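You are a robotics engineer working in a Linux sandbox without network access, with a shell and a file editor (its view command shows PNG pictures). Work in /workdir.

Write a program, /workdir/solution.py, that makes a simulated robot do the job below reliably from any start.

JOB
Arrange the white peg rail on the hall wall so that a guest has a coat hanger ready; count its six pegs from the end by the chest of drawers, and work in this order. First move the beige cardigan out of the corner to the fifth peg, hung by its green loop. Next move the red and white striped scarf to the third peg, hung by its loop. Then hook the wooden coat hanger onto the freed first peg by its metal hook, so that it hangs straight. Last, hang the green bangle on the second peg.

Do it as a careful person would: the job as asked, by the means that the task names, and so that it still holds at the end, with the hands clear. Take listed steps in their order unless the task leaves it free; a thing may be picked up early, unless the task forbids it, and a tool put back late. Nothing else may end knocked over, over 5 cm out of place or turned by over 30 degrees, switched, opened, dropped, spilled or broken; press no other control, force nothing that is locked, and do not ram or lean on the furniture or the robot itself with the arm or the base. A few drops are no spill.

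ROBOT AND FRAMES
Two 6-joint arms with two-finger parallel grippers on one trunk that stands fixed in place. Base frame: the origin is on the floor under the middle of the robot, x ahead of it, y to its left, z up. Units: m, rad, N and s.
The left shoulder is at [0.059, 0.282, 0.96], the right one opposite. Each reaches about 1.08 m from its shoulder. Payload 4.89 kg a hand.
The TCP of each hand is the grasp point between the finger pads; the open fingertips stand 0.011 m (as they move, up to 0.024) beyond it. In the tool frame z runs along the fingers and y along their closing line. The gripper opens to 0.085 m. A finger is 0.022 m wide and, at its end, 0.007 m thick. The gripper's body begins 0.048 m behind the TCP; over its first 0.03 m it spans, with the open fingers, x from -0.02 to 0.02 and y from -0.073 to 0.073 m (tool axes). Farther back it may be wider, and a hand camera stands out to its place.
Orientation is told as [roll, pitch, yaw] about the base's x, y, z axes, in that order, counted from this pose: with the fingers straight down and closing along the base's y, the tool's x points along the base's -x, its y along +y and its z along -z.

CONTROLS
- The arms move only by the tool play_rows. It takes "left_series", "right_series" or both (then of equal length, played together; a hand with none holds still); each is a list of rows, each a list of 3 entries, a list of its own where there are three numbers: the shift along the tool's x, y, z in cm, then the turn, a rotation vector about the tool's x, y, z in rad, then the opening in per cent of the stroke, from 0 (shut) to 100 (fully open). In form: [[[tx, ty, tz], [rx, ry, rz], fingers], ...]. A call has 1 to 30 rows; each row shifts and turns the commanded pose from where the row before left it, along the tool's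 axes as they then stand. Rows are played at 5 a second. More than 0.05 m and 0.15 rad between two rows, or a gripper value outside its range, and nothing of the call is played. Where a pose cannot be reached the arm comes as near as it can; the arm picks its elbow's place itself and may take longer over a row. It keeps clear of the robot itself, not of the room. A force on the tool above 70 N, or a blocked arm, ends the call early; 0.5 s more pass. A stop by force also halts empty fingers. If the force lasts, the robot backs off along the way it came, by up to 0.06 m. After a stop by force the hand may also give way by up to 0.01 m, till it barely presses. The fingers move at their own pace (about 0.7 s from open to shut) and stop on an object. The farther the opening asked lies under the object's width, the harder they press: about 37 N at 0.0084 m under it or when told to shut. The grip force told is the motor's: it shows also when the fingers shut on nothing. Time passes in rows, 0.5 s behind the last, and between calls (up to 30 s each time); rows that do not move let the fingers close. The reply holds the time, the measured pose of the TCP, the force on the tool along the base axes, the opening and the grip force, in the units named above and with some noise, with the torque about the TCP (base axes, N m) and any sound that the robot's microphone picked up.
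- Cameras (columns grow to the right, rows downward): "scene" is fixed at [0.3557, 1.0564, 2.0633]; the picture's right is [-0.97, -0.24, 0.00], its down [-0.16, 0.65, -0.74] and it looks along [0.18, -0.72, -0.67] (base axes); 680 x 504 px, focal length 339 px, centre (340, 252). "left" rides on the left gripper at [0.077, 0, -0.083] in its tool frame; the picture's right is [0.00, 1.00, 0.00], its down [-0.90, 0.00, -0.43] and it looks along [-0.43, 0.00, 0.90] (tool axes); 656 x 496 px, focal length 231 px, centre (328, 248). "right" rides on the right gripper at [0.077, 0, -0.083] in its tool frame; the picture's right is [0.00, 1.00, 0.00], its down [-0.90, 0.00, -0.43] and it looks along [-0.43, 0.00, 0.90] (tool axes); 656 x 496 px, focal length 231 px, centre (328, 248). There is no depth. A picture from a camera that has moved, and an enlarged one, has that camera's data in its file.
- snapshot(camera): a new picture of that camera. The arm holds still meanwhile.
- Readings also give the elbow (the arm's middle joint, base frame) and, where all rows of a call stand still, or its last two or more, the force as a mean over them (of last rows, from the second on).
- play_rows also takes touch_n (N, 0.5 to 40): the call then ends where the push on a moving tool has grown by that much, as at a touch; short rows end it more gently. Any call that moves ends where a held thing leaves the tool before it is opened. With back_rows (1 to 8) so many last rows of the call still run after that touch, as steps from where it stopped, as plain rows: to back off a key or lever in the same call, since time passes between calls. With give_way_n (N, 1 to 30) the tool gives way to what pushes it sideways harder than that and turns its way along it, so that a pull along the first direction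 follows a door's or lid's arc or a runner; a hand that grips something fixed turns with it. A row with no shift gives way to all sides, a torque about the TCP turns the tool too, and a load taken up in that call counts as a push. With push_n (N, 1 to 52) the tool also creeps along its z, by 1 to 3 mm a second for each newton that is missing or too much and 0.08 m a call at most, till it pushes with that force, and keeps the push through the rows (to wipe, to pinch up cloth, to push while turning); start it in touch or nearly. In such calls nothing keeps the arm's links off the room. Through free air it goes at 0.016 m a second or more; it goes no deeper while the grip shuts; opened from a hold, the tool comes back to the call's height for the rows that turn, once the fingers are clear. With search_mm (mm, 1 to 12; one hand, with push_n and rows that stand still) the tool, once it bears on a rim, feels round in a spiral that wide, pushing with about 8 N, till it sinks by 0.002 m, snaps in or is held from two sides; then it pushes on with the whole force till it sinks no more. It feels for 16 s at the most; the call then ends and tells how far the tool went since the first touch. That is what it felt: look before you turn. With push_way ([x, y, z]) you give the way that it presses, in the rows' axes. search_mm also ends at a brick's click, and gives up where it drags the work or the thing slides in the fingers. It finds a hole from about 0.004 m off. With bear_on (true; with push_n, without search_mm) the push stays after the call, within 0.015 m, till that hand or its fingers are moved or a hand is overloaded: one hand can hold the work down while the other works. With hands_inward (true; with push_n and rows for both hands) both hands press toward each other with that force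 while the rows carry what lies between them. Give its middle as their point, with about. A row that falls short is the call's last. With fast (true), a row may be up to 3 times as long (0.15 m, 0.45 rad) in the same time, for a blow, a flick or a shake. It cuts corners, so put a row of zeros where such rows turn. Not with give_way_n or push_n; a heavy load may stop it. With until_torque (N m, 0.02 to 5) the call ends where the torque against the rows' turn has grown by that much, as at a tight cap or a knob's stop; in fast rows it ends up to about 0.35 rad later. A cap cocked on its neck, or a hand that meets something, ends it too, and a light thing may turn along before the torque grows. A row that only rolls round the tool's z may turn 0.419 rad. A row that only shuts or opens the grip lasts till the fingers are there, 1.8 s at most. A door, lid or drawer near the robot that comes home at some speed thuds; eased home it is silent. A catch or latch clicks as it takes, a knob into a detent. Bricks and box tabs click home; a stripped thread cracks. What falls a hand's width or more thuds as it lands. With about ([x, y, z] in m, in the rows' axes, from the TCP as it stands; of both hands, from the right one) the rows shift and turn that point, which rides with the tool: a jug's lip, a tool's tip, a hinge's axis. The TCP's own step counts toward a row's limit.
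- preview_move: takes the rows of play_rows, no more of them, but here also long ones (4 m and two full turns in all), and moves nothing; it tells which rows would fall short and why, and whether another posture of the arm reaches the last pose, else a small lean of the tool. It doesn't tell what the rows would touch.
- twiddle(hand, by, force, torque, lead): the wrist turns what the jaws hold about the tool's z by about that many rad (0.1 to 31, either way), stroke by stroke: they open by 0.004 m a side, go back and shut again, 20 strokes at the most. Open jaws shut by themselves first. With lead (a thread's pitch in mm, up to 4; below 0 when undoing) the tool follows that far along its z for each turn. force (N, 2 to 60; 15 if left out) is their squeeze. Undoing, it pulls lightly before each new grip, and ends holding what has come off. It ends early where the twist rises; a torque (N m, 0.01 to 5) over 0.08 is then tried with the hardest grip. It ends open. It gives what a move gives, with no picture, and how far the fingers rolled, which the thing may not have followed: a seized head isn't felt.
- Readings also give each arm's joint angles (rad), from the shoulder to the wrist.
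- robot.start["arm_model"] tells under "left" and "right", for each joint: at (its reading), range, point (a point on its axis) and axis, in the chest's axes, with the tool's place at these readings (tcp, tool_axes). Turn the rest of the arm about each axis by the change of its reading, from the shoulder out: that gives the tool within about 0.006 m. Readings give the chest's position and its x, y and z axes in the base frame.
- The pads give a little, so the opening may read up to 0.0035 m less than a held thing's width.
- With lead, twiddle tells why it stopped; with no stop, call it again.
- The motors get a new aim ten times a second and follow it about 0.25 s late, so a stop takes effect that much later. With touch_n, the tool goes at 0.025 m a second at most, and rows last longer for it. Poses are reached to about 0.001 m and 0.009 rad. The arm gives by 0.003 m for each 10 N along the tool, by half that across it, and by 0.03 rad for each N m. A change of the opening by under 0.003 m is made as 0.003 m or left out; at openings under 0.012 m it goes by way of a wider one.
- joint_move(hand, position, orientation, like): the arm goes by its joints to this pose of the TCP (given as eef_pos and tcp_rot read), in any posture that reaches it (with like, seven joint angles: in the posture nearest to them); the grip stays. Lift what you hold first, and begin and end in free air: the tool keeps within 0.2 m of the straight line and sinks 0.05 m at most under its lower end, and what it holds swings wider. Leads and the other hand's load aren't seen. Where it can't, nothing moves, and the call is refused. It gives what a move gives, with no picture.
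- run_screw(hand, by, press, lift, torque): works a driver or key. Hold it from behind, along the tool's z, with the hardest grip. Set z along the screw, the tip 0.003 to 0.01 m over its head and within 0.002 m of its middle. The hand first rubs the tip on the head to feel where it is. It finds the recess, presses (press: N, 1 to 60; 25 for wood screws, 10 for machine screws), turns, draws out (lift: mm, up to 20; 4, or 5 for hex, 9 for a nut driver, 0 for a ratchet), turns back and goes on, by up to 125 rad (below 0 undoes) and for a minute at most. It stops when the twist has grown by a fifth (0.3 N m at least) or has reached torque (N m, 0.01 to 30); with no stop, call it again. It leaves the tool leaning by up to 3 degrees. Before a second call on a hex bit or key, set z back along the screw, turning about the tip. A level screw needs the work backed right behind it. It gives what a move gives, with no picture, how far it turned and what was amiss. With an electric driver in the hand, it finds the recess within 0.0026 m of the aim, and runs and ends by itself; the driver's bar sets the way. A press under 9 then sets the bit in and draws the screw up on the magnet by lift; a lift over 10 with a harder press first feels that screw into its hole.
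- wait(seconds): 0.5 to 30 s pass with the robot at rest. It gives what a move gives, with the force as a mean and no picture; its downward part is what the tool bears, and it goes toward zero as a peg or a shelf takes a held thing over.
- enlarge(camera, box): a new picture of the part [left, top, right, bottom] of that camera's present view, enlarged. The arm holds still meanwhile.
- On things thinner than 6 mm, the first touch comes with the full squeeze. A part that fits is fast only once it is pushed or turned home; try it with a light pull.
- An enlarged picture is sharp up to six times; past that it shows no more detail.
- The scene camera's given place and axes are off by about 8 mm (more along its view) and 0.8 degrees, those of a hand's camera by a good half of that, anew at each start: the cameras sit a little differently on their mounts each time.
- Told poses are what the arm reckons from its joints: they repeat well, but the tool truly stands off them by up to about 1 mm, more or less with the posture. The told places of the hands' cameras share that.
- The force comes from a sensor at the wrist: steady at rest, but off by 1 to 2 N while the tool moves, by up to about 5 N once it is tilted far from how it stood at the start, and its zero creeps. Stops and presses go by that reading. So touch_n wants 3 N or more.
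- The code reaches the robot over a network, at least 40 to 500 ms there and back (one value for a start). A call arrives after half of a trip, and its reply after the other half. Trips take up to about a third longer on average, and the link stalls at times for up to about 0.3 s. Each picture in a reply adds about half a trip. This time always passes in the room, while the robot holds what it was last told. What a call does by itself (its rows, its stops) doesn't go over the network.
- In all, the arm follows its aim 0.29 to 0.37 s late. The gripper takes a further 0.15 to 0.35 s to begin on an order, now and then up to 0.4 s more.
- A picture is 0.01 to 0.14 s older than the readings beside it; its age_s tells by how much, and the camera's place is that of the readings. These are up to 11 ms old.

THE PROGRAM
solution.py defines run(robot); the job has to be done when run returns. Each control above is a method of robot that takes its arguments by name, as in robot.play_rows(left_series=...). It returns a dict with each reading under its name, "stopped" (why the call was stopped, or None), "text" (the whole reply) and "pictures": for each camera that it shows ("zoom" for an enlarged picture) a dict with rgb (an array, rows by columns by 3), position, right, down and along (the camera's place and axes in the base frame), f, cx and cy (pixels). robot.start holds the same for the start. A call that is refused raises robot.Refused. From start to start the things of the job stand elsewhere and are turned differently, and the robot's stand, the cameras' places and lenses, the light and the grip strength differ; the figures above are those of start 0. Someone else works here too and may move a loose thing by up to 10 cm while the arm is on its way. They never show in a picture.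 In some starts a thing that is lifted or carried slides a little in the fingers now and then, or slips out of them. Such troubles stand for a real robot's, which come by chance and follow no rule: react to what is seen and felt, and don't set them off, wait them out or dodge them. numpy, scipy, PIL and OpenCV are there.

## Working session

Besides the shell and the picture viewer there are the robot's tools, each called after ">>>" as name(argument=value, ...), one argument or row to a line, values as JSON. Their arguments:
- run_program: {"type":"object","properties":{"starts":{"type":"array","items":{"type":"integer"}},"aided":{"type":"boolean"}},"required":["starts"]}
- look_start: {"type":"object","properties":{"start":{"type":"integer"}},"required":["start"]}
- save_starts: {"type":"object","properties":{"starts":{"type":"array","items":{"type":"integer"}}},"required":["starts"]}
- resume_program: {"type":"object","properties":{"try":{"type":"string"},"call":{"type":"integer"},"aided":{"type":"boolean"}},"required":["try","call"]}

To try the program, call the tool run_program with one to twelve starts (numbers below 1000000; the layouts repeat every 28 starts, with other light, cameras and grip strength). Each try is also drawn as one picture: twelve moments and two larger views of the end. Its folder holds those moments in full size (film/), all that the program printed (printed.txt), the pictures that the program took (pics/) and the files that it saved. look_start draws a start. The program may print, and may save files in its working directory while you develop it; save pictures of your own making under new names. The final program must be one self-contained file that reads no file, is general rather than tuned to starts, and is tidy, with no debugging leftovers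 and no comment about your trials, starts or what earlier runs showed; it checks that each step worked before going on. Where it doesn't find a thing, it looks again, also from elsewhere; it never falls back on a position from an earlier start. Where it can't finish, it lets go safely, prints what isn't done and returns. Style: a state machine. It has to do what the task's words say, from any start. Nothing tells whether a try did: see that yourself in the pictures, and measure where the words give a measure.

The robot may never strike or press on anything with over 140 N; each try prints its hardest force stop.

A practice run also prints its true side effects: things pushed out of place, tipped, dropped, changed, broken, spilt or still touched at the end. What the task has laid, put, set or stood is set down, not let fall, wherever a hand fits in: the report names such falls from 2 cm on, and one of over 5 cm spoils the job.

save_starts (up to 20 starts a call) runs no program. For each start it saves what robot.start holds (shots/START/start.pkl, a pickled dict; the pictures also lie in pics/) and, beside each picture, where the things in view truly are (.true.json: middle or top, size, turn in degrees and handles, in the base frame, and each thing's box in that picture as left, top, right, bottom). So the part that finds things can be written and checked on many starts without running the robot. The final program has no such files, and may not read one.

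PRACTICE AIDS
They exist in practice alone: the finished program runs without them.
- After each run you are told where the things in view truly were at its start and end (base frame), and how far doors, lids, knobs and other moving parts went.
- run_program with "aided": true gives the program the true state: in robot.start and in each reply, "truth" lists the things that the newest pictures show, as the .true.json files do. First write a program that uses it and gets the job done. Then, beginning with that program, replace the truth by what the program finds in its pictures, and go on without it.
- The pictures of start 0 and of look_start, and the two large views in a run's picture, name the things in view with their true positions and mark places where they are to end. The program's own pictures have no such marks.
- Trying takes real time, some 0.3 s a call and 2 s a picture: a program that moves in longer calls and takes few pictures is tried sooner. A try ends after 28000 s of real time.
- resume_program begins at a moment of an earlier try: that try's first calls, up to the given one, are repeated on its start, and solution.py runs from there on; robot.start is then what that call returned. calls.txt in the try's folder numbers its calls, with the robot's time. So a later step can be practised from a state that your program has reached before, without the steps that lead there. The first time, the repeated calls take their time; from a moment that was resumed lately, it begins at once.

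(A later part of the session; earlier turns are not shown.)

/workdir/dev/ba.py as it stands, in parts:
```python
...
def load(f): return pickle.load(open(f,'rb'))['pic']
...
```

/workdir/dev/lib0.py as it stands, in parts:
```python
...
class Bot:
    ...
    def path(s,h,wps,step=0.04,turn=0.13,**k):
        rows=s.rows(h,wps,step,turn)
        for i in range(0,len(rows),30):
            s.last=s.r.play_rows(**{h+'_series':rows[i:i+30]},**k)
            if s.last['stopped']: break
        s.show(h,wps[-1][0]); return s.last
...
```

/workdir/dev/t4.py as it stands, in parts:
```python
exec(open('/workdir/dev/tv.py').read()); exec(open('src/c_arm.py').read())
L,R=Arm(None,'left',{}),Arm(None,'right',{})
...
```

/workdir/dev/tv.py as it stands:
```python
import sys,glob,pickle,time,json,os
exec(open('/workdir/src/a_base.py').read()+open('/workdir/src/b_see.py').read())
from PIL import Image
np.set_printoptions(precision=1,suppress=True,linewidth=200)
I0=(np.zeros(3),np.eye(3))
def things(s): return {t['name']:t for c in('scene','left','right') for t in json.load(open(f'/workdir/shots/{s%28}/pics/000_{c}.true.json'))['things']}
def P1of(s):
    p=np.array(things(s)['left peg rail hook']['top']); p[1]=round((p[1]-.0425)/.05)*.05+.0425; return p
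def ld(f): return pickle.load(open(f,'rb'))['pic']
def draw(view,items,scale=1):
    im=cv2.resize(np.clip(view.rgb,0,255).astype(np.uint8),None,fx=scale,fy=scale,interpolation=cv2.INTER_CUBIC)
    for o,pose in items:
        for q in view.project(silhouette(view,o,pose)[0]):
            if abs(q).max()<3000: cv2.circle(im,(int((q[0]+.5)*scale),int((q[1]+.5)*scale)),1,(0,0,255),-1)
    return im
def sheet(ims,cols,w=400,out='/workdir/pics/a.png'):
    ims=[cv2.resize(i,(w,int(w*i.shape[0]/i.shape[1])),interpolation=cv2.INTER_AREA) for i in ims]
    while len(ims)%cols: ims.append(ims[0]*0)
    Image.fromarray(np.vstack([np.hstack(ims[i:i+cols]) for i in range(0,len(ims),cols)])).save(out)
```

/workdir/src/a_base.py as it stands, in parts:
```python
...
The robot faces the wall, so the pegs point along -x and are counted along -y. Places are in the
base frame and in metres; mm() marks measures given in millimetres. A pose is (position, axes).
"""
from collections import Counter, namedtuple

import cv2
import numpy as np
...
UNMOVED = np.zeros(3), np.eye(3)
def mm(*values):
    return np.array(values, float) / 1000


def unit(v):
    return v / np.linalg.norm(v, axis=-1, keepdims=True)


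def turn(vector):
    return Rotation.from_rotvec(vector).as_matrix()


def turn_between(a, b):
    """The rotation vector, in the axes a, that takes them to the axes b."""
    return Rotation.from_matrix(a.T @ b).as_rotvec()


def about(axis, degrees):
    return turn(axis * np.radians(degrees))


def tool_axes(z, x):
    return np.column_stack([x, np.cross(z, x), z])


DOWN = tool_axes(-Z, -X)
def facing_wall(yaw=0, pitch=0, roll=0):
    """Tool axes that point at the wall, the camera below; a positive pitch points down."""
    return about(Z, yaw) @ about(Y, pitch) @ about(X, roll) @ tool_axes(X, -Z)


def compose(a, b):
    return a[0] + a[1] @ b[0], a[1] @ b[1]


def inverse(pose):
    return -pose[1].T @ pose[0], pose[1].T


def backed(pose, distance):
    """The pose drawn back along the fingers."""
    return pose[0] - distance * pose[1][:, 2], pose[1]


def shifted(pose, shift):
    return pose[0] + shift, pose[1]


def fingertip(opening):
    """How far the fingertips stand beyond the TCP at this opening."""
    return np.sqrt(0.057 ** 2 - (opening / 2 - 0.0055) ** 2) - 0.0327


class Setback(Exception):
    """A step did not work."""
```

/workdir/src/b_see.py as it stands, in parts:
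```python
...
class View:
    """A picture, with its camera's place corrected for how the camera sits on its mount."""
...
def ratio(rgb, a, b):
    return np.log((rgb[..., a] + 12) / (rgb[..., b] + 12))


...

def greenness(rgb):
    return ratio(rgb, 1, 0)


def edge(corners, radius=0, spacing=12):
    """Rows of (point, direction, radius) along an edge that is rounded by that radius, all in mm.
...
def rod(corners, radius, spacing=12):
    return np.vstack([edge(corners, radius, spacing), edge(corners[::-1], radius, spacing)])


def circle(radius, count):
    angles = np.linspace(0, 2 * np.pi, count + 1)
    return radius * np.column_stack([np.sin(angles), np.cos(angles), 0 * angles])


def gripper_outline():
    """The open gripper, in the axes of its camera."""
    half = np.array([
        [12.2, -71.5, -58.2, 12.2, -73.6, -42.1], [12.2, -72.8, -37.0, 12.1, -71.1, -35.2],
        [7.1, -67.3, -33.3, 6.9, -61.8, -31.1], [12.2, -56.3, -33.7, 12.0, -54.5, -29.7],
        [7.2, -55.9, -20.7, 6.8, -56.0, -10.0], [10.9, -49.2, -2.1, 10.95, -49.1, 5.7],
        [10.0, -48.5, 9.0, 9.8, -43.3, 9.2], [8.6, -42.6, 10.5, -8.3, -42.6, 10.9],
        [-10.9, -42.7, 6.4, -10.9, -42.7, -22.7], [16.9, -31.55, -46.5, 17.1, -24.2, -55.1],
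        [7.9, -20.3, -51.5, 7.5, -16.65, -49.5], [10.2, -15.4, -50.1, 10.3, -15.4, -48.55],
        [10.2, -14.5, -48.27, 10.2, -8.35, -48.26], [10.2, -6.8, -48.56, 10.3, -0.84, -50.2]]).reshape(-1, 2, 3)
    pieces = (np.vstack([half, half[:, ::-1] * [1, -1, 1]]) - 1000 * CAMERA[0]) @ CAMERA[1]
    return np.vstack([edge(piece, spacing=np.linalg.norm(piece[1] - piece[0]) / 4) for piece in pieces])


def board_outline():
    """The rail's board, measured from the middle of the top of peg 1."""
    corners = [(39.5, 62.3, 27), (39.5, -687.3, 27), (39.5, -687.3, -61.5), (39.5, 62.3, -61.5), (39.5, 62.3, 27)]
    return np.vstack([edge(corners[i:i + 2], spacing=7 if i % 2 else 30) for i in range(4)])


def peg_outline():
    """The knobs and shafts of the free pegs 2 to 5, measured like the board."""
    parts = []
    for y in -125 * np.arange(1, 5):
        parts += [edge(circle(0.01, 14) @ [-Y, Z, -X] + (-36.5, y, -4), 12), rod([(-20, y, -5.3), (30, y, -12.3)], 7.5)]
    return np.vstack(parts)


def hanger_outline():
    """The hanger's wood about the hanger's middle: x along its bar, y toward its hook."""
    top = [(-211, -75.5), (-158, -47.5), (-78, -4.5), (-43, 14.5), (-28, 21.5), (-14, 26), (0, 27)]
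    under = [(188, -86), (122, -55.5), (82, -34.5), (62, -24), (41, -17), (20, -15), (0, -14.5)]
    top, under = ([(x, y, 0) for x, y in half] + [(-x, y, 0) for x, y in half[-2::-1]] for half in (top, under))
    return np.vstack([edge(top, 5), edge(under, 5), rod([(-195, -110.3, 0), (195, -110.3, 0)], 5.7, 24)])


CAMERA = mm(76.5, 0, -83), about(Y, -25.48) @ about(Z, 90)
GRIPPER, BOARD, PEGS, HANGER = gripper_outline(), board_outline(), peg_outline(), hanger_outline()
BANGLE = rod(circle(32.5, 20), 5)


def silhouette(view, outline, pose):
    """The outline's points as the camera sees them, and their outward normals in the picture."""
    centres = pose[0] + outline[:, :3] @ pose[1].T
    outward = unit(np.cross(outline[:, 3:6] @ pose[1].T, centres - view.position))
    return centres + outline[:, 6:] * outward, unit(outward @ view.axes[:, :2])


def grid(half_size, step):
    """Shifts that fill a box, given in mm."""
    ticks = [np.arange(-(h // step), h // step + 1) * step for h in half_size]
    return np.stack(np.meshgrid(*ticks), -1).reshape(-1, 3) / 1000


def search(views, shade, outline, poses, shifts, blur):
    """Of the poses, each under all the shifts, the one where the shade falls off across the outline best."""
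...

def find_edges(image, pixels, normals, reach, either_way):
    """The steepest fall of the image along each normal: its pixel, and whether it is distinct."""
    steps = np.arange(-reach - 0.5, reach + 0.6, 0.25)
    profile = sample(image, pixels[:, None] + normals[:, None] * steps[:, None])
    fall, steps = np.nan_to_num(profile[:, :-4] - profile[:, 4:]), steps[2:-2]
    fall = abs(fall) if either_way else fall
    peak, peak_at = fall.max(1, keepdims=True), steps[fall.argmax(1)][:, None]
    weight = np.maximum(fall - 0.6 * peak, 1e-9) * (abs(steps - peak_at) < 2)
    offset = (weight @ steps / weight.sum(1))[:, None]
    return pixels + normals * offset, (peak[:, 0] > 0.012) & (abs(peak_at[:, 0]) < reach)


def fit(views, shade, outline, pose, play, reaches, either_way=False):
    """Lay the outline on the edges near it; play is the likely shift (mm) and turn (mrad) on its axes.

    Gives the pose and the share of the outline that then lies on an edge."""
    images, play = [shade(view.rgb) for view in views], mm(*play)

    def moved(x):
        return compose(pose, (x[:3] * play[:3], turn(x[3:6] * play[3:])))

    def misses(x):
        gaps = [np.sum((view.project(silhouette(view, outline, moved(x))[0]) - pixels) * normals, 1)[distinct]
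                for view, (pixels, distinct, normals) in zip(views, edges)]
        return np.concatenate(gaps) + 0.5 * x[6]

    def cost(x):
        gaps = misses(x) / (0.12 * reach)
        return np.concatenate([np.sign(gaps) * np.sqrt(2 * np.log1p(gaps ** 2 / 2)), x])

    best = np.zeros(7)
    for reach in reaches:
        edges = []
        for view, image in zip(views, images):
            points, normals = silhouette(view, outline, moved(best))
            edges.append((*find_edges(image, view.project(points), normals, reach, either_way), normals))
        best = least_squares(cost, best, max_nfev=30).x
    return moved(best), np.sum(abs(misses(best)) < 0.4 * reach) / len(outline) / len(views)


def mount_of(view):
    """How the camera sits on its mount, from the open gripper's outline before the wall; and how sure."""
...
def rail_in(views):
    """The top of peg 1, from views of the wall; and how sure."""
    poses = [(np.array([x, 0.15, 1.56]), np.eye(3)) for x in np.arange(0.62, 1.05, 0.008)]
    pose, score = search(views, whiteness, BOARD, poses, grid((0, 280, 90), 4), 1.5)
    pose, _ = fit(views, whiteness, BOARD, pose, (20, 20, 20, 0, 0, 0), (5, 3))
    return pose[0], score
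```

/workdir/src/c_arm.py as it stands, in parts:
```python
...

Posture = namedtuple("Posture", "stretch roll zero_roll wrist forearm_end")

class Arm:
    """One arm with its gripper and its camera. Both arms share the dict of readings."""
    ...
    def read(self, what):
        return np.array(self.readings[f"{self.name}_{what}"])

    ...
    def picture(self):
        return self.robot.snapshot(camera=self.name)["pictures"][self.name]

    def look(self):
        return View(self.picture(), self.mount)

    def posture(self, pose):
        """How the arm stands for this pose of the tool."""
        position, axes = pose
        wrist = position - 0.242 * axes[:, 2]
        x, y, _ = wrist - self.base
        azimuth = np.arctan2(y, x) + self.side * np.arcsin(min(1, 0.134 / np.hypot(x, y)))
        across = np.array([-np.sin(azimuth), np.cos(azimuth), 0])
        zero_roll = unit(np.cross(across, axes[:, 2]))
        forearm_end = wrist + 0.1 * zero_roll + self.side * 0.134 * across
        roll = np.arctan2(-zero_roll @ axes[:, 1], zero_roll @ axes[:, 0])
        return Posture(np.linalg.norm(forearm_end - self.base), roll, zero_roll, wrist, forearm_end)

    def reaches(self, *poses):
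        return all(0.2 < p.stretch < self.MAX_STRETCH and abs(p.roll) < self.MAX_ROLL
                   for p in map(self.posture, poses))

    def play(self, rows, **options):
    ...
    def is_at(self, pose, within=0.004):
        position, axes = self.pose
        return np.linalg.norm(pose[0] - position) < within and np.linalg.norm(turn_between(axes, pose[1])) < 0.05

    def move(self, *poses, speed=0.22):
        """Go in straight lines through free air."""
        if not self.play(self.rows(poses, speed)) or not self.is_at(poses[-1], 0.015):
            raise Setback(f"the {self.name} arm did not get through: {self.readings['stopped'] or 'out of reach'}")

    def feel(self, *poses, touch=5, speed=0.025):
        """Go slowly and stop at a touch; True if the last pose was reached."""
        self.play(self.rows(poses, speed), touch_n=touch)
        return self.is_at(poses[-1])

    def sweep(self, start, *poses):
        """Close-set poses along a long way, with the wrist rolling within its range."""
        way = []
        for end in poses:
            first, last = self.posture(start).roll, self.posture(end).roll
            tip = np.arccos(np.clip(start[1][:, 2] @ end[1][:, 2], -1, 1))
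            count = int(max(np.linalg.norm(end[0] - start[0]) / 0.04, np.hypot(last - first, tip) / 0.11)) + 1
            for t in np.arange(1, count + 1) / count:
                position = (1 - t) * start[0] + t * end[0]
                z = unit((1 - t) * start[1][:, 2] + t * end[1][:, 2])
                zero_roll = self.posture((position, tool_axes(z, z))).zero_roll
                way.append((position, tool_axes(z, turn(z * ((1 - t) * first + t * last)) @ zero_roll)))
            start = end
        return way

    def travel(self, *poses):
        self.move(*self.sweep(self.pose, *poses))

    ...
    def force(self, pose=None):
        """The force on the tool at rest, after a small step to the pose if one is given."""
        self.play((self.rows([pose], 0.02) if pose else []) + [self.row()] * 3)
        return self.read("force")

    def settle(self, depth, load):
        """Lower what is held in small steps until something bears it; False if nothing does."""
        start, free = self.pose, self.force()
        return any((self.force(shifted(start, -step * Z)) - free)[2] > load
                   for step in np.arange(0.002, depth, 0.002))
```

View /workdir/pics/a.png

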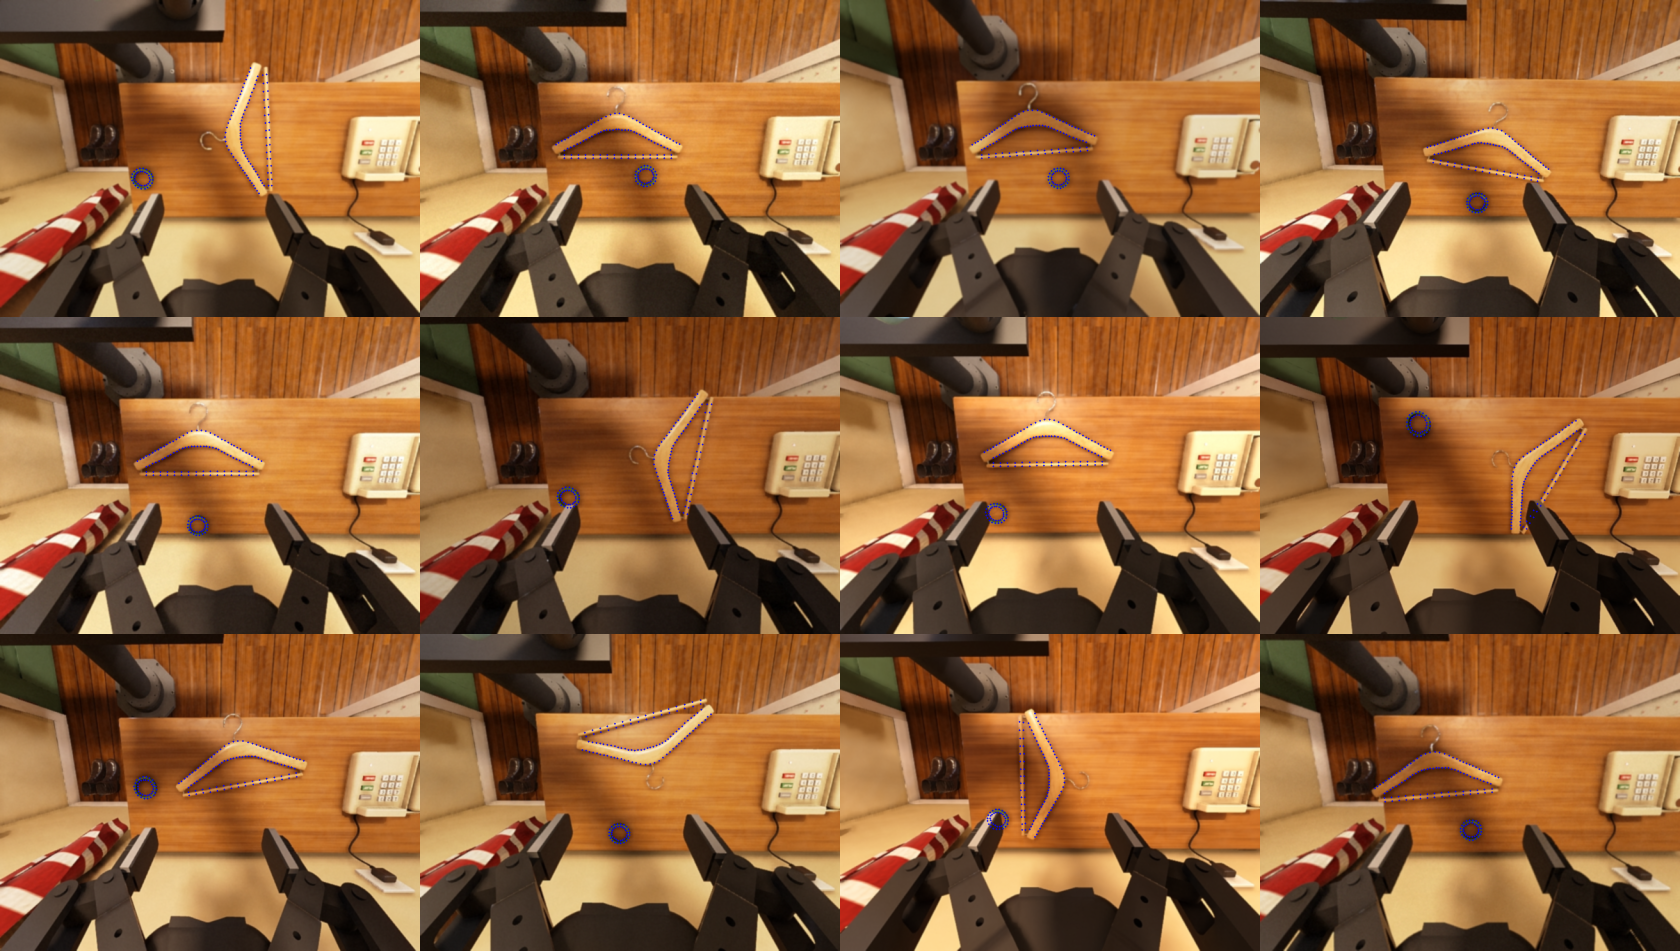

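```bash
cd /workdir; cat > dev/t6.py <<'E'
exec(open('/workdir/dev/tv.py').read())
ims=[]
def tool(l): return np.array(l['left_eef_pos']),Rotation.from_euler('xyz',l['left_tcp_rot']).as_matrix()@DOWN
def brown(rgb): return ratio(rgb,0,2)
for d in('runs/024_start9','runs/024_start14','runs/023_start14'):
    s=int(d.split('start')[1]); m={h:mount_of(View(ld(f'{d}/{h}.pkl'),I0))[0] for h in'lr'}
    def get(n,h='l'):
        D=pickle.load(open(f'{d}/{n}.pkl','rb')); return View(D['pic'],m[h]),{t['name']:t for t in D['last']['truth']},tool(D['last'])
    if not os.path.exists(f'{d}/h_held.pkl'): continue
    v,T,tl=get('h_hover'); t=T['wooden hanger']; p=(np.array(t['centre'])+mm(3,-3,0),about(Z,t['yaw']+1))
    p,sc=search([v],paleness,HANGER,[p],grid((8,8,0),2),2.5); q,sh=fit([v],paleness,HANGER,p,(10,10,0,0,0,50),(8,5,3)); print(d,'hover',round(sc,2),round(sh,2),(q[0]-t['centre'])*1000); ims.append(draw(v,[(HANGER,q)]))
    v,T,tl=get('h_held'); w=get('h_obs','r')[0]; t=T['wooden hanger']; print(t)
    p=compose(tl,inverse((mm(-72,-15.2,17.5),tool_axes(-Z,about(Z,28)@X)))); print(' nominal',(p[0]-t['centre'])*1000)
    for shade in(redness,brown,darkness):
      for V in([v],[v,w]):
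        q,sh=fit(V,shade,HANGER,p,(5,5,5,80,80,80),(16,8,5,3)); print(' held',shade.__name__,len(V),round(sh,2),(q[0]-t['centre'])*1000,np.degrees(turn_between(p[1],q[1])),'hook',(compose(q,(mm(0,86.5,0),np.eye(3)))[0]-P1of(s))*1000)
      if shade is redness: ims+=[draw(x,[(HANGER,q)]) for x in V]
    if not os.path.exists(f'{d}/h_done.pkl'): continue
    v,T,tl=get('h_done'); t=T['wooden hanger']; H=np.column_stack([-Y,Z,-X]); print(t)
    for shade in(redness,brown,darkness):
        p,sc=search([v],shade,HANGER,[(P1of(s)+mm(25,0,-30)+about(X,a)@mm(0,0,-86.5),about(X,a)@H) for a in range(-20,21,2)],grid((15,9,9),3),1.5)
        q,sh=fit([v],shade,HANGER,p,(5,5,5,80,80,80),(5,3)); print(' hung',shade.__name__,round(sc,2),round(sh,2),(q[0]-t['centre'])*1000,np.degrees(turn_between(H,q[1])))
        if shade is redness: ims.append(draw(v,[(HANGER,q)]))
sheet(ims,4,420)
E
python dev/t6.py
```

```text
runs/024_start9 hover 0.67 0.58 [-1.1 -2.5  0. ]
{'name': 'wooden hanger', 'centre': [0.741, 0.23, 1.482], 'size': [0.439, 0.232, 0.014], 'yaw': -85.0, 'tilt': 93, 'foot_top_z': [1.284, 1.681]}
 nominal [-4.9 -0.3 -0.2]
 held redness 1 0.32 [1.  1.5 1.2] [-0.6  1.2  1. ] hook [-102.8    2.5   -1.4]
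 held redness 2 0.5 [1.4 2.1 1.4] [-1.   3.6  1.1] hook [-101.9    3.4   -1.1]
 held brown 1 0.33 [1.  2.2 1.4] [-0.6  1.5  1.1] hook [-102.9    3.4   -1.1]
 held brown 2 0.54 [1.6 2.3 1.4] [-1.   3.5  1.1] hook [-101.8    3.5   -1.1]
 held darkness 1 0.39 [0.1 2.4 1.5] [-0.1  3.7  1.4] hook [-104.6    3.9   -0.8]
 held darkness 2 0.47 [1.3 2.7 1.5] [-1.1  4.   1.1] hook [-102.     3.9   -1. ]
{'name': 'wooden hanger', 'centre': [0.876, 0.19, 1.446], 'size': [0.439, 0.232, 0.014], 'yaw': -87.0, 'tilt': 90, 'foot_top_z': [1.321, 1.572]}
 hung redness 0.79 0.81 [-2.7 -0.9  2.6] [-0.4  4.5  2. ]
 hung brown 0.88 0.83 [ 0.3 -1.   2. ] [-1.3  4.4  2. ]
 hung darkness 0.7 0.46 [ 4.4 -3.8 -8. ] [-0.9 -2.1  5.4]
runs/024_start14 hover 0.74 0.56 [-0.8 -1.8  0. ]
{'name': 'wooden hanger', 'centre': [0.784, 0.08, 1.482], 'size': [0.439, 0.232, 0.014], 'yaw': -90.0, 'tilt': 90, 'foot_top_z': [1.282, 1.683]}
 nominal [-0.3 -0.6  0.3]
 held redness 1 0.36 [-0.7 -0.5  1.6] [-0.6  0.3 -0.1] hook [-112.    -1.1   -1.8]
 held redness 2 0.45 [ 1.5 -1.1  1.4] [-1.7  1.4 -0.7] hook [-108.1   -2.4   -2.3]
 held brown 1 0.48 [-0.4 -0.2  1.7] [-0.7 -0.1  0.1] hook [-111.6   -0.5   -1.5]
 held brown 2 0.48 [3.  1.2 2.1] [-2.1 -0.4  0.7] hook [-106.1    1.7   -0.8]
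 held darkness 1 0.31 [-0.2 -0.3  1.6] [-0.8  0.  -0. ] hook [-111.2   -0.7   -1.7]
 held darkness 2 0.4 [ 2.5 -0.2  1.4] [-2.   0.6 -0.4] hook [-106.7   -1.2   -2.1]
{'name': 'wooden hanger', 'centre': [0.92, 0.04, 1.446], 'size': [0.439, 0.232, 0.014], 'yaw': -89.0, 'tilt': 90, 'foot_top_z': [1.32, 1.573]}
 hung redness 0.71 0.54 [ -4.9 -11.2  -3.8] [4.8 4.1 2.7]
 hung brown 0.72 0.75 [ 0.6 -0.5  3.3] [-1.2  2.8  2.1]
 hung darkness 0.71 0.47 [-1.7 -3.  -5.2] [ 1.4 -3.8  5.4]
```

View /workdir/pics/a.png

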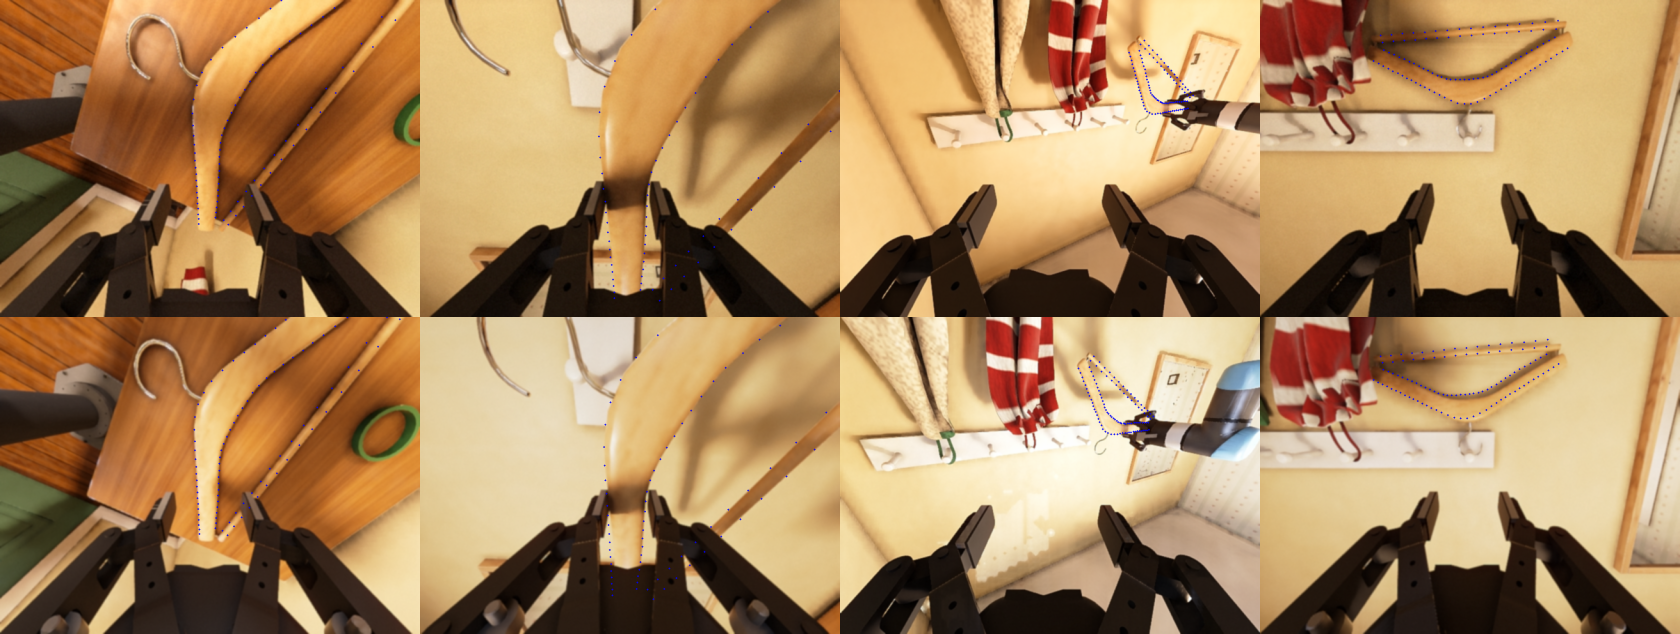

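```bash
cd /workdir; python - <<'E'
s=open('src/a_base.py').read()
s=s.replace("from collections import Counter, namedtuple\n","from collections import Counter, namedtuple\nfrom enum import Enum\n")
s=s.replace("""A pose is (position, axes).
""","""A pose is (position, axes).
The pose of a thing is that of its eye: the loop, hook or ring that goes over a peg.
""")
open('src/a_base.py','w').write(s)

s=open('src/b_see.py').read()
a=s.index("def peg_outline"); b=s.index("def hanger_outline")
s=s[:a]+s[b:]
s=s.replace('''def greenness(rgb):''','''def brownness(rgb):
    return ratio(rgb, 0, 2)


def greenness(rgb):''')
s=s.replace('''def gripper_outline():''','''def placed(outline, pose):
    return np.hstack([pose[0] + outline[:, :3] @ pose[1].T, outline[:, 3:6] @ pose[1].T, outline[:, 6:]])


def gripper_outline():''')
s=s.replace('''    pieces = (np.vstack([half, half[:, ::-1] * [1, -1, 1]]) - 1000 * CAMERA[0]) @ CAMERA[1]
    return np.vstack([edge(piece, spacing=np.linalg.norm(piece[1] - piece[0]) / 4) for piece in pieces])
''','''    pieces = np.vstack([half, half[:, ::-1] * [1, -1, 1]])
    outline = np.vstack([edge(piece, spacing=np.linalg.norm(piece[1] - piece[0]) / 4) for piece in pieces])
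    camera = mm(76.5, 0, -83), about(Y, -25.48) @ about(Z, 90)
    return placed(outline, inverse(camera))
''')
s=s.replace('''    """The hanger's wood about the hanger's middle: x along its bar, y toward its hook."""
    top = [(-211, -75.5), (-158, -47.5), (-78, -4.5), (-43, 14.5), (-28, 21.5), (-14, 26), (0, 27)]
    under = [(188, -86), (122, -55.5), (82, -34.5), (62, -24), (41, -17), (20, -15), (0, -14.5)]
''','''    """The hanger's wood, measured from the middle of its hook: x along its bar, y up."""
    top = [(-211, -162), (-158, -134), (-78, -91), (-43, -72), (-28, -65), (-14, -60.5), (0, -59.5)]
    under = [(188, -172.5), (122, -142), (82, -121), (62, -110.5), (41, -103.5), (20, -101.5), (0, -101)]
''').replace("rod([(-195, -110.3, 0), (195, -110.3, 0)], 5.7, 24)","rod([(-195, -196.8, 0), (195, -196.8, 0)], 5.7, 24)")
s=s.replace('''CAMERA = mm(76.5, 0, -83), about(Y, -25.48) @ about(Z, 90)
GRIPPER, BOARD, PEGS, HANGER = gripper_outline(), board_outline(), peg_outline(), hanger_outline()
BANGLE = rod(circle(32.5, 20), 5)
''','''def loop_outline(*strands):
    return np.vstack([rod(strand, 2.5, 6) for strand in strands])


GRIPPER, BOARD = gripper_outline(), board_outline()
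''')
s=s.replace("(39.5, 62.3, 27), (39.5, -687.3, 27), (39.5, -687.3, -61.5), (39.5, 62.3, -61.5), (39.5, 62.3, 27)","(39.5, 62.5, 28), (39.5, -687.5, 28), (39.5, -687.5, -61), (39.5, 62.5, -61), (39.5, 62.5, 28)")
s=s.replace('''    centres = pose[0] + outline[:, :3] @ pose[1].T
    outward = unit(np.cross(outline[:, 3:6] @ pose[1].T, centres - view.position))
    return centres + outline[:, 6:] * outward, unit(outward @ view.axes[:, :2])
''','''    centres, directions, radii = np.hsplit(placed(outline, pose), (3, 6))
    outward = unit(np.cross(directions, centres - view.position))
    return centres + radii * outward, unit(outward @ view.axes[:, :2])
''')
s=s.replace("reach, either_way):","reach):").replace("    fall = abs(fall) if either_way else fall\n","").replace(", either_way=False","").replace("reach, either_way)","reach)")
s=s.replace("(20, 20, 20, 0, 0, 0), (5, 3))","(20, 20, 20, 0, 0, 0), (6, 5))")
open('src/b_see.py','w').write(s)

s=open('src/c_arm.py').read()
s=s.replace('''    def reaches(self, *poses):
        return all(0.2 < p.stretch < self.MAX_STRETCH and abs(p.roll) < self.MAX_ROLL
                   for p in map(self.posture, poses))
''','''    def strain(self, *poses):
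        """How far the worst of the poses lies beyond the arm's reach or the wrist's roll; 0 if none does."""
        return max(max(0, p.stretch - self.MAX_STRETCH, abs(p.roll) - self.MAX_ROLL) for p in map(self.posture, poses))

    def rolled(self, position, z, roll):
        """The pose with the fingers along z and the wrist at this roll."""
        zero_roll = self.posture((position, tool_axes(z, z))).zero_roll
        return position, tool_axes(z, turn(roll * z) @ zero_roll)
''')
s=s.replace('''                position = (1 - t) * start[0] + t * end[0]
                z = unit((1 - t) * start[1][:, 2] + t * end[1][:, 2])
                zero_roll = self.posture((position, tool_axes(z, z))).zero_roll
                way.append((position, tool_axes(z, turn(z * ((1 - t) * first + t * last)) @ zero_roll)))
''','''                z = unit((1 - t) * start[1][:, 2] + t * end[1][:, 2])
                way.append(self.rolled((1 - t) * start[0] + t * end[0], z, (1 - t) * first + t * last))
''')
s=s.replace('"stretch roll zero_roll wrist forearm_end"','"stretch roll zero_roll"').replace("roll, zero_roll, wrist, forearm_end)","roll, zero_roll)")
open('src/c_arm.py','w').write(s)
E
cat > src/d_things.py <<'E'

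# ---------------------------------------------------------------------------------------- hall

class Hall:
    """The two arms, and what they have seen of the wall."""

    def __init__(self, robot):
        readings = dict(robot.start)
        self.left, self.right = self.arms = Arm(robot, "left", readings), Arm(robot, "right", readings)
        self.rail, self.views = None, []

    def peg(self, number, x=0, y=0, z=0):
        """A place given in mm from the top of this peg."""
        return self.rail + mm(x, y - 125 * (number - 1), z)

    def survey(self, aside):
        """Find the rail, with each hand looking at the wall from two heights."""
        views = []
        for arm, y in ((self.left, 0.12 + aside), (self.right, -0.25 + aside)):
            arm.asked = arm.STROKE
            arm.travel((mm(440, 340 * arm.side, 1300), facing_wall(0, 60)),
                       (np.array([0.5, y, 1.46]), facing_wall(0, -5)))
            low = arm.picture()
            arm.travel((np.array([0.5, y, 1.68]), facing_wall(0, 8)))
            high = arm.picture()
            mount, share = mount_of(View(high, UNMOVED))
            require(share > 0.6, f"the {arm.name} camera does not see its gripper well")
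            arm.mount = mount
            views += [View(low, mount), View(high, mount)]
        rail, score = rail_in(views)
        require(score > 0.4, "the rail is not in sight")
        self.rail, self.views = rail, views

    def park(self, arm):
        pose = self.peg(1, -240, 250 if arm is self.left else -500, -60), facing_wall()
        if not arm.is_at(pose):
            arm.travel(pose)

    def make_room_for(self, arm):
        self.park(self.right if arm is self.left else self.left)

    def views_of_peg(self, arm, number):
        """Pairs of views of this peg, each pair with a new viewpoint."""
        self.make_room_for(arm)
        side, views = 1 if arm is self.left or number > 3 else -1, []
        for y, z in ((200, 10), (30, 10), (170, -50), (0, -50)):
            arm.travel((self.peg(number, -200, side * y, z), facing_wall(-15 * side, 10 + z / 5)))
            views.append(arm.look())
            if len(views) > 1:
                yield views[-2:]

    def views_of_chest(self):
        """Views of the top of the chest of drawers, each from a new place."""
        self.make_room_for(self.left)
        for x, y, pitch in ((-240, 450, 98), (-170, 300, 90), (-280, 600, 104)):
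            self.left.travel((self.peg(1, x, y, -360), facing_wall(0, pitch)))
            yield self.left.look()


# -------------------------------------------------------------------------------------- things

class Thing:
    """Something to hang up. Each kind gives its measures:

    NAME, GOAL   what it is called, and the peg it belongs on
    OUTLINE      its edges; SHADE tells them from the wall, and HUNG lists the axes it may hang with
    OPEN, WIDTH  the opening that clears it, and the range of openings of a good grip
    WAY          its poses from before a peg onto it, measured from the peg
    BORNE        the change of force (N) that shows that the peg bears it
    """

    DETOURS = mm((0, 0, 0), (-4, 0, 5), (0, 0, -4), (-8, -5, 9), (3, 5, 3))

    def __init__(self, hall):
        self.hall, self.arm, self.grasp, self.steps = hall, hall.left, None, self.WAY

    def way(self, peg, detour=0):
        """The tool's poses that bring the thing onto this peg."""
        return [compose(shifted(step, self.hall.peg(peg) + detour), self.grasp) for step in self.steps]

    def spot(self, views, peg):
        poses = [(self.hall.peg(peg, -3, 0, -27), axes) for axes in self.HUNG]
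        return search(views, self.SHADE, self.OUTLINE, poses, grid((42, 10, 8), 2), 1.2)

    def pose_on(self, peg):
        """How the thing hangs on this peg; None if it is not there."""
        for views in self.hall.views_of_peg(self.arm, peg):
            pose, score = self.spot(views, peg)
            if score > 0.5:
                return fit(views, self.SHADE, self.OUTLINE, pose, (4, 4, 4, 40, 40, 40), (4, 3))[0]
        return None

    def hangs_well(self, pose):
        """Whether the eye is behind the crest of the knob."""
        return pose[0][0] > self.hall.peg(self.GOAL, -35)[0]

    def is_done(self):
        pose = self.pose_on(self.GOAL)
        return pose is not None and self.hangs_well(pose)

    def is_held(self):
        return self.arm.asked == 0 and self.arm.opening > 0.004

    def grip(self):
        self.arm.grip(0)
        require(self.WIDTH[0] < self.arm.opening < self.WIDTH[1], "the fingers did not get a good grip")

    def release(self):
        self.arm.grip(self.OPEN)
        require(self.arm.feel(backed(self.arm.pose, 0.06), touch=6), "the fingers did not come free")
        self.arm.move(backed(self.arm.pose, 0.06))

    def unhook(self, peg, pose):
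        """Take the thing, which hangs there in this pose, off a peg."""
        arm, at = self.arm, compose(pose, self.grasp)
        arm.asked = self.OPEN
        arm.travel(backed(at, 0.12), backed(at, 0.07))
        require(arm.feel(at, touch=7), "the fingers met something on their way in")
        self.grip()
        before, over = self.way(peg)[:2]
        lifted = shifted(at, 0.007 * Z)
        for detour in self.DETOURS:
            if arm.feel(lifted, touch=12) and arm.thread(shifted(over, detour), shifted(before, detour), touch=8):
                return
            require(self.is_held(), "it left the fingers")
        arm.feel(at, touch=12)
        raise Setback("it does not come off its peg")

    def hook_on(self, peg):
        """Pass the eye over the peg, lower it until the peg bears it, and let go."""
        for detour in self.DETOURS:
            before, *way, home = self.way(peg, detour)
            self.arm.move(before, speed=0.07)
            if self.arm.thread(*way):
                self.arm.feel(home)
                if self.arm.settle(0.024, self.BORNE):
                    return self.release()
                require(self.arm.feel(*way[::-1], before, touch=12), "it caught on the peg")
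            require(self.is_held(), "it left the fingers")
        raise Setback("it does not go onto the peg")


class Garment(Thing):
    """Moved from peg to peg, held across its loop."""

    HUNG = [about(Z, yaw) for yaw in (-15, 0, 15)]
    OPEN = Arm.STROKE

    def __init__(self, hall):
        super().__init__(hall)
        self.source = self.target = None

    def cost(self, plan):
        """Pegs left to go after this move, and much more for what the arm cannot reach."""
        arm, grasp, target = plan
        poses = [compose(shifted(self.WAY[-1], self.hall.peg(peg)), grasp) for peg in (self.source, target)]
        return abs(self.GOAL - target) + 100 * arm.strain(*poses)

    def take(self):
        self.source = max(range(1, 7), key=lambda peg: self.spot(self.hall.views, peg)[1])
        plans = [(arm, grasp, target) for arm, grasp in self.grasps() for target in self.STOPS]
        self.arm, self.grasp, self.target = min(plans, key=self.cost)
        pose = self.pose_on(self.source)
        require(pose is not None, "its loop is not on the rail")
        self.unhook(self.source, (pose[0], np.eye(3)))

    def hang(self):
        self.hook_on(self.target)

    def put_back(self):
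        self.hook_on(self.source)


class Cardigan(Garment):
    NAME, GOAL, STOPS = "cardigan", 5, (5,)
    OUTLINE = loop_outline([(-11, -14, 0), (-20.5, -15, 0), (-30, -16.5, 0)], [(0, 0, 0), (1, 1, 1)])
    SHADE = staticmethod(greenness)
    WIDTH, BORNE = mm(54, 74), 4.6
    WAY = [(mm(*eye), np.eye(3)) for eye in ((-85, -4, -16), (-28, -4, -16), (-14, 0, -22))]

    def grasps(self):
        """Only the right arm reaches the corner; it comes in askew to keep off the side wall."""
        return [(self.hall.right, (mm(-4, 0, -2), facing_wall(-10)))]


class Scarf(Garment):
    NAME, GOAL, STOPS = "scarf", 3, (3, 2)
    OUTLINE = loop_outline([(0, 0, 0), (1, 1, 1)])
    SHADE = staticmethod(redness)
    WIDTH, BORNE = mm(48, 70), 2.6
    WAY = [(mm(*eye), np.eye(3)) for eye in ((-84, 3, -9), (-32, 3, -10), (-20, 0, -19))]

    def grasps(self):
        """Either arm, coming in from its own side."""
        return [(arm, (mm(-18, 13 * arm.side, -1), facing_wall(-22 * arm.side, -6))) for arm in self.hall.arms]


class LooseThing(Thing):
    """Picked off the chest of drawers by the left arm.

    LYING lists the axes it may lie with, and CHEST_SHADE tells it from the chest's top."""

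    def __init__(self, hall):
        super().__init__(hall)
        self.picked_at = None

    def find(self):
        poses = [(self.hall.peg(1, -230, 510, -756.5), axes) for axes in self.LYING]
        for view in self.hall.views_of_chest():
            pose, score = search([view], self.CHEST_SHADE, self.OUTLINE, poses, grid((300, 460, 0), self.STEP), self.STEP / 3)
            if score > 0.58:
                return fit([view], self.CHEST_SHADE, self.OUTLINE, pose, (10, 10, 0, 0, 0, 50), (5, 3))[0]
        raise Setback("it is not on the chest of drawers")

    def take(self):
        arm, pose = self.arm, self.find()
        self.grasp = min(self.grasps(pose), key=lambda grasp: arm.strain(compose(pose, grasp)))
        arm.asked = self.OPEN
        arm.travel(*self.way_down(compose(pose, self.grasp)))
        view = arm.look()
        pose, score = search([view], self.CHEST_SHADE, self.OUTLINE, [pose], grid((9, 9, 0), 1.5), 2.5)
        require(score > 0.33, "it is no longer where it lay")
        pose, _ = fit([view], self.CHEST_SHADE, self.OUTLINE, pose, (4, 4, 0, 0, 0, 20), (8, 5))
        at = compose(pose, self.grasp)
        arm.feel(shifted(at, 0.025 * Z), shifted(at, 0.007 * Z))
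        arm.feel(shifted(at, -0.012 * Z), touch=4, speed=0.008)
        self.picked_at = shifted(arm.pose, (fingertip(self.WIDTH.mean()) - fingertip(self.OPEN) + 0.0005) * Z)
        require(self.picked_at[0][2] < at[0][2] + 0.006, "the fingers came down on something")
        arm.move(self.picked_at)
        self.grip()
        high, low = self.way_down(at)
        arm.move(low, speed=0.06)
        arm.move(high, speed=0.12)
        require(self.is_held(), "it left the fingers")

    @staticmethod
    def way_down(at):
        """Two poses over a grasp; they slant, as the mirror stands out from the wall."""
        return shifted(at, mm(-40, 0, 140)), shifted(at, 0.05 * Z)

    def carry(self, *poses):
        """Roll the wrist over the middle of the chest, where there is room to swing, then go on."""
        arm, room = self.arm, self.hall.peg(1, -270, 360, -490)
        arm.travel(*[arm.rolled(room, -Z, arm.posture(pose).roll) for pose in (arm.pose, poses[0])], *poses)

    def measure_grasp(self):
        """See how the thing sits in the fingers now."""
        tool, view, outline = self.arm.pose, self.arm.look(), placed(self.OUTLINE, inverse(self.grasp))
        poses = [(tool[0], tool[1] @ about(Y, pivot)) for pivot in range(-21, 22, 3)]
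        pose, score = search([view], self.SHADE, outline, poses, grid((12, 0, 4), 2) @ tool[1].T, 4)
        require(score > 0.2, "it sits badly in the fingers")
        pose, _ = fit([view], self.SHADE, outline, pose, (4, 1.5, 2, 40, 80, 40), (12, 8, 5))
        self.grasp = compose(self.grasp, compose(inverse(pose), tool))

    def hang(self):
        before = self.way(self.GOAL)[0]
        self.carry(backed(before, 0.1), before)
        self.measure_grasp()
        self.hook_on(self.GOAL)

    def put_back(self):
        self.arm.feel(backed(self.arm.pose, 0.1))
        self.carry(*self.way_down(self.picked_at))
        self.arm.feel(self.picked_at)
        self.release()


class Hanger(LooseThing):
    """It goes on tilted, to pass the scarf, and is levelled close to the board, behind the scarf."""

    NAME, GOAL = "coat hanger", 1
    OUTLINE, SHADE, CHEST_SHADE, STEP = hanger_outline(), staticmethod(brownness), staticmethod(paleness), 8
    UPRIGHT = np.column_stack([-Y, Z, -X])
    LYING = [about(Z, yaw) for yaw in range(0, 360, 4)]
    HUNG = [on_wall(tilt) for tilt in range(-16, 17, 2)]
    OPEN, WIDTH, BORNE = 0.058, mm(31, 43), 2.1
    WAY = [(mm(*eye), on_wall(tilt)) for *eye, tilt in (
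        (-110, 0, -4, 26), (-12, 0, -6, 26), (31, 0, -22, 26), (31, -1, -22, 17), (31, -2, -22, 8), (31, -3, -22, 0))]

    def grasps(self, _):
        """Across one shoulder, the camera toward the hook or away from it."""
        return [(mm(-72, -101.7, 16.5), tool_axes(-Z, about(Z, angle) @ X)) for angle in (28, 208)]

    def hangs_well(self, pose):
        return super().hangs_well(pose) and abs(pose[1][2, 0]) < np.sin(np.radians(6))


class Bangle(LooseThing):
    NAME, GOAL = "bangle", 2
    OUTLINE, SHADE, CHEST_SHADE, STEP = rod(circle(32.5, 20), 5), staticmethod(greenness), staticmethod(greenness), 4.5
    LYING, HUNG = [np.eye(3)], [about(Z, yaw) @ on_wall(0) for yaw in range(-45, 46, 15)]
    OPEN, WIDTH, BORNE = 0.024, mm(6, 14), 1.6
    WAY = None

    def grasps(self, pose):
        """By its near side; close to the wall, the hand leans away from it."""
        lean = np.interp(pose[0][0] - self.hall.rail[0], (-0.04, 0.02), (0, -9))
        return [(mm(-32, 0, 19), about(Y, lean) @ tool_axes(-Z, Y))]

    def hang(self):
        for yaw in range(0, -32, -4):
            axes = facing_wall(yaw, yaw / 6, 120) @ tool_axes(-Z, Y).T
            self.steps = [(mm(*eye), axes) for eye in ((-100, 0, -6), (-30, 0, -10), (-16, 0, -22))]
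            if not self.arm.strain(*self.way(self.GOAL, 0.01 * X)):
                break
        super().hang()
E
python - <<'E'
s=open('/workdir/src/d_things.py').read()
s=s.replace("loop_outline([(-11, -14, 0), (-20.5, -15, 0), (-30, -16.5, 0)], [(0, 0, 0), (1, 1, 1)])","loop_outline([(18, -14, -19), (9, -15, 0), (-2, -16, 19)], [(18, 13, -19), (10, 15, 0), (-3, 15, 19)])")
s=s.replace("loop_outline([(0, 0, 0), (1, 1, 1)])","loop_outline([(-23, -19, -19), (-16, -16, 0), (-6, -12, 19)], [(-22, 10, -19), (-13, 15, 0), (-6, 17, 19)])")
open('/workdir/src/d_things.py','w').write(s)
s=open('/workdir/src/a_base.py').read()
s=s.replace('''def compose(a, b):''','''def on_wall(tilt):
    """The axes of a flat thing that faces the robot, y up but for the tilt."""
    return about(X, tilt) @ np.column_stack([-Y, Z, -X])


def compose(a, b):''')
s=s.rstrip('\n')+'''


def require(condition, reason):
    if not condition:
        raise Setback(reason)


'''
open('/workdir/src/a_base.py','w').write(s)
s=open('/workdir/src/d_things.py').read().replace("    UPRIGHT = np.column_stack([-Y, Z, -X])\n","")
open('/workdir/src/d_things.py','w').write(s)
s=open('/workdir/src/c_arm.py').read()
s=s.replace('''    def sweep(self, start, *poses):''','''    def thread(self, *poses, touch=5):
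        """Feel along a narrow way; at a touch, go back along it and tell False."""
        passed = [self.pose]
        for pose in poses:
            if not self.feel(pose, touch=touch):
                require(self.feel(*passed[::-1], touch=15), f"the {self.name} hand is caught")
                return False
            passed.append(pose)
        return True

    def sweep(self, start, *poses):''')
open('/workdir/src/c_arm.py','w').write(s)
E
cat > src/e_job.py <<'E'


# ------------------------------------------------------------------------------- state machine

State = Enum("State", "SURVEY TAKE HANG CHECK REVIEW LET_GO PUT_BACK SET_DOWN FINISH END")


class Job:
    """Each state is a method that returns the next state, or raises a Setback."""

    ATTEMPTS = 6
    AFTER_SETBACK = {State.SURVEY: State.SURVEY, State.TAKE: State.LET_GO, State.HANG: State.PUT_BACK,
                     State.CHECK: State.CHECK, State.REVIEW: State.REVIEW, State.LET_GO: State.LET_GO,
                     State.PUT_BACK: State.SET_DOWN, State.SET_DOWN: State.LET_GO, State.FINISH: State.END}

    def __init__(self, robot):
        self.robot, self.hall = robot, Hall(robot)
        self.things = [kind(self.hall) for kind in (Cardigan, Scarf, Hanger, Bangle)]
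        self.to_do = list(self.things)
        self.visits = Counter()

    @property
    def thing(self):
        return self.to_do[0] if self.to_do else None

    def run(self):
        state = State.SURVEY
        while state is not State.END:
            self.visits[state, self.thing] += 1
            if self.visits[state, self.thing] > self.ATTEMPTS:
                state = State.FINISH
            try:
                state = getattr(self, state.name.lower())()
            except (Setback, self.robot.Refused) as reason:
                print(f"{state.name} {self.thing.NAME if self.thing else 'all'}: {reason}")
                state = self.AFTER_SETBACK[state]
        for thing in self.to_do:
            print(f"Not done: the {thing.NAME} does not hang on peg {thing.GOAL}.")

    def survey(self):
        self.hall.survey(aside=0.05 * ((self.visits[State.SURVEY, self.thing] - 1) % 3))
        return State.TAKE

    def take(self):
        self.thing.take()
        return State.HANG

    def hang(self):
        self.thing.hang()
        return State.CHECK

    def check(self):
        if not self.thing.is_done():
            return self.again()
        self.to_do.pop(0)
        return State.TAKE if self.to_do else State.REVIEW

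    def review(self):
        """See that the later steps have not disturbed the earlier ones."""
        self.to_do = [thing for thing in self.things[:-1] if not thing.is_done()]
        return self.again() if self.to_do else State.FINISH

    def let_go(self):
        if self.thing.arm.asked == 0 or self.thing.engaged:
            self.thing.release()
        return self.again()

    def put_back(self):
        self.thing.arm.force()
        if self.thing.is_held():
            self.thing.put_back()
        else:
            self.thing.release()
        return State.CHECK

    def set_down(self):
        """Lower what is still held until something bears it."""
        if self.thing.is_held():
            self.thing.arm.feel(shifted(self.thing.arm.pose, -0.8 * Z))
        return State.LET_GO

    def finish(self):
        if self.hall.rail is not None:
            for arm in self.hall.arms:
                self.hall.park(arm)
        return State.END

    def again(self):
        """A garment is sought in new views of the wall; a loose thing is sought as it is taken."""
        return State.SURVEY if isinstance(self.thing, Garment) else State.TAKE


def run(robot):
    Job(robot).run()
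E
sed -i 's/        if self.thing.arm.asked == 0 or self.thing.engaged:\n//' src/e_job.py
python - <<'E'
s=open('/workdir/src/e_job.py').read()
s=s.replace("""        if self.thing.arm.asked == 0 or self.thing.engaged:
            self.thing.release()
""","""        self.thing.release()
""")
open('/workdir/src/e_job.py','w').write(s)
E
cat > dev/log.py <<'E'


# ---- logging harness
import sys as _sys, time as _time
np.set_printoptions(precision=1,suppress=True,linewidth=200)
_LOG=open('log.txt','w'); _S={}
def _log(*a): print(*a,file=_LOG,flush=True)
def _rel(p): return np.round((np.array(p)-_S['P1'])*1000,1) if 'P1' in _S else np.round(np.array(p)*1000,1)
def _who(n=2):
    f=_sys._getframe(n); o=[]
    while f and f.f_code.co_name!='run': o.append(f.f_code.co_name); f=f.f_back
    return '<'.join(x for x in o[:3] if x[0]!='<')
def _truth():
    j=_S['job']; rd=j.hall.left.readings
    if 'truth' not in rd or not j.thing: return ''
    t={t['name']:t for t in rd['truth']}.get({'coat hanger':'wooden hanger'}.get(j.thing.NAME,j.thing.NAME))
    return f"| true {_rel(t['centre'])} {t['yaw']} {t['tilt']} h{(t['foot_top_z'][1]-t['foot_top_z'][0])*1000:.0f}" if t else ''
def _wrap(f):
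    def g(*a,**k):
        r=f(*a,**k); w=_who()
        _log('   ',f.__name__,w,f'{r[1]:.2f}',*(() if 'mount' in w else (_rel(r[0][0]),np.degrees(Rotation.from_matrix(r[0][1]).as_euler('xyz')),_truth() if f.__name__=='fit' else '')))
        return r
    return g
search,fit=_wrap(search),_wrap(fit)
_play=Arm.play
def _p(self,rows,**o):
    r=_play(self,rows,**o); rd=self.readings; _S['n']=_S.get('n',0)+(len(rows)+29)//30
    _log(_S['n'],f"{rd['time']:.0f}s",self.name[0],_who(),_rel(self.pose[0]),'F',self.read('force'),f'op {self.opening*1000:.1f}',_truth(),('STOP '+rd['stopped'][:70]) if rd['stopped'] else '',rd.get('sound') or '')
    return r
Arm.play=_p
_pic=Arm.picture
def _pc(self):
    _S['n']+=1; _log(_S['n'],'picture',self.name); return _pic(self)
Arm.picture=_pc
_mg=LooseThing.measure_grasp
def _m(self):
    g=self.grasp; _mg(self); d=compose(inverse(self.grasp),g); p=compose(self.arm.pose,inverse(self.grasp))
    _log('    slide',d[0]*1000,np.degrees(turn_between(np.eye(3),d[1])),'middle',_rel(compose(p,(mm(0,-86.5*(self.GOAL==1),0),np.eye(3)))[0]),_truth())
LooseThing.measure_grasp=_m
_sv=Hall.survey
def _s(self,aside):
    _sv(self,aside)
    _S['P1']=np.array([round((self.rail[0]-.746)/.05)*.05+.746,round((self.rail[1]-.0425)/.05)*.05+.0425,1.563]); _log('RAIL',_rel(self.rail))
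    import pickle; pickle.dump([_S['P1'],self.rail]+[a.mount for a in self.arms],open('cal.pkl','wb'))
Hall.survey=_s
def run(robot):
    _S['job']=Job(robot); _S['job'].run()
E
cat > dev/build.sh <<'E'
cd /workdir; cat src/a_base.py src/b_see.py <(echo) src/c_arm.py src/d_things.py src/e_job.py $1 > solution.py; python -c "import ast;ast.parse(open('solution.py').read())"
E
bash dev/build.sh; python -c "import solution"; bash dev/build.sh dev/log.py
```

```text
(no output)
```

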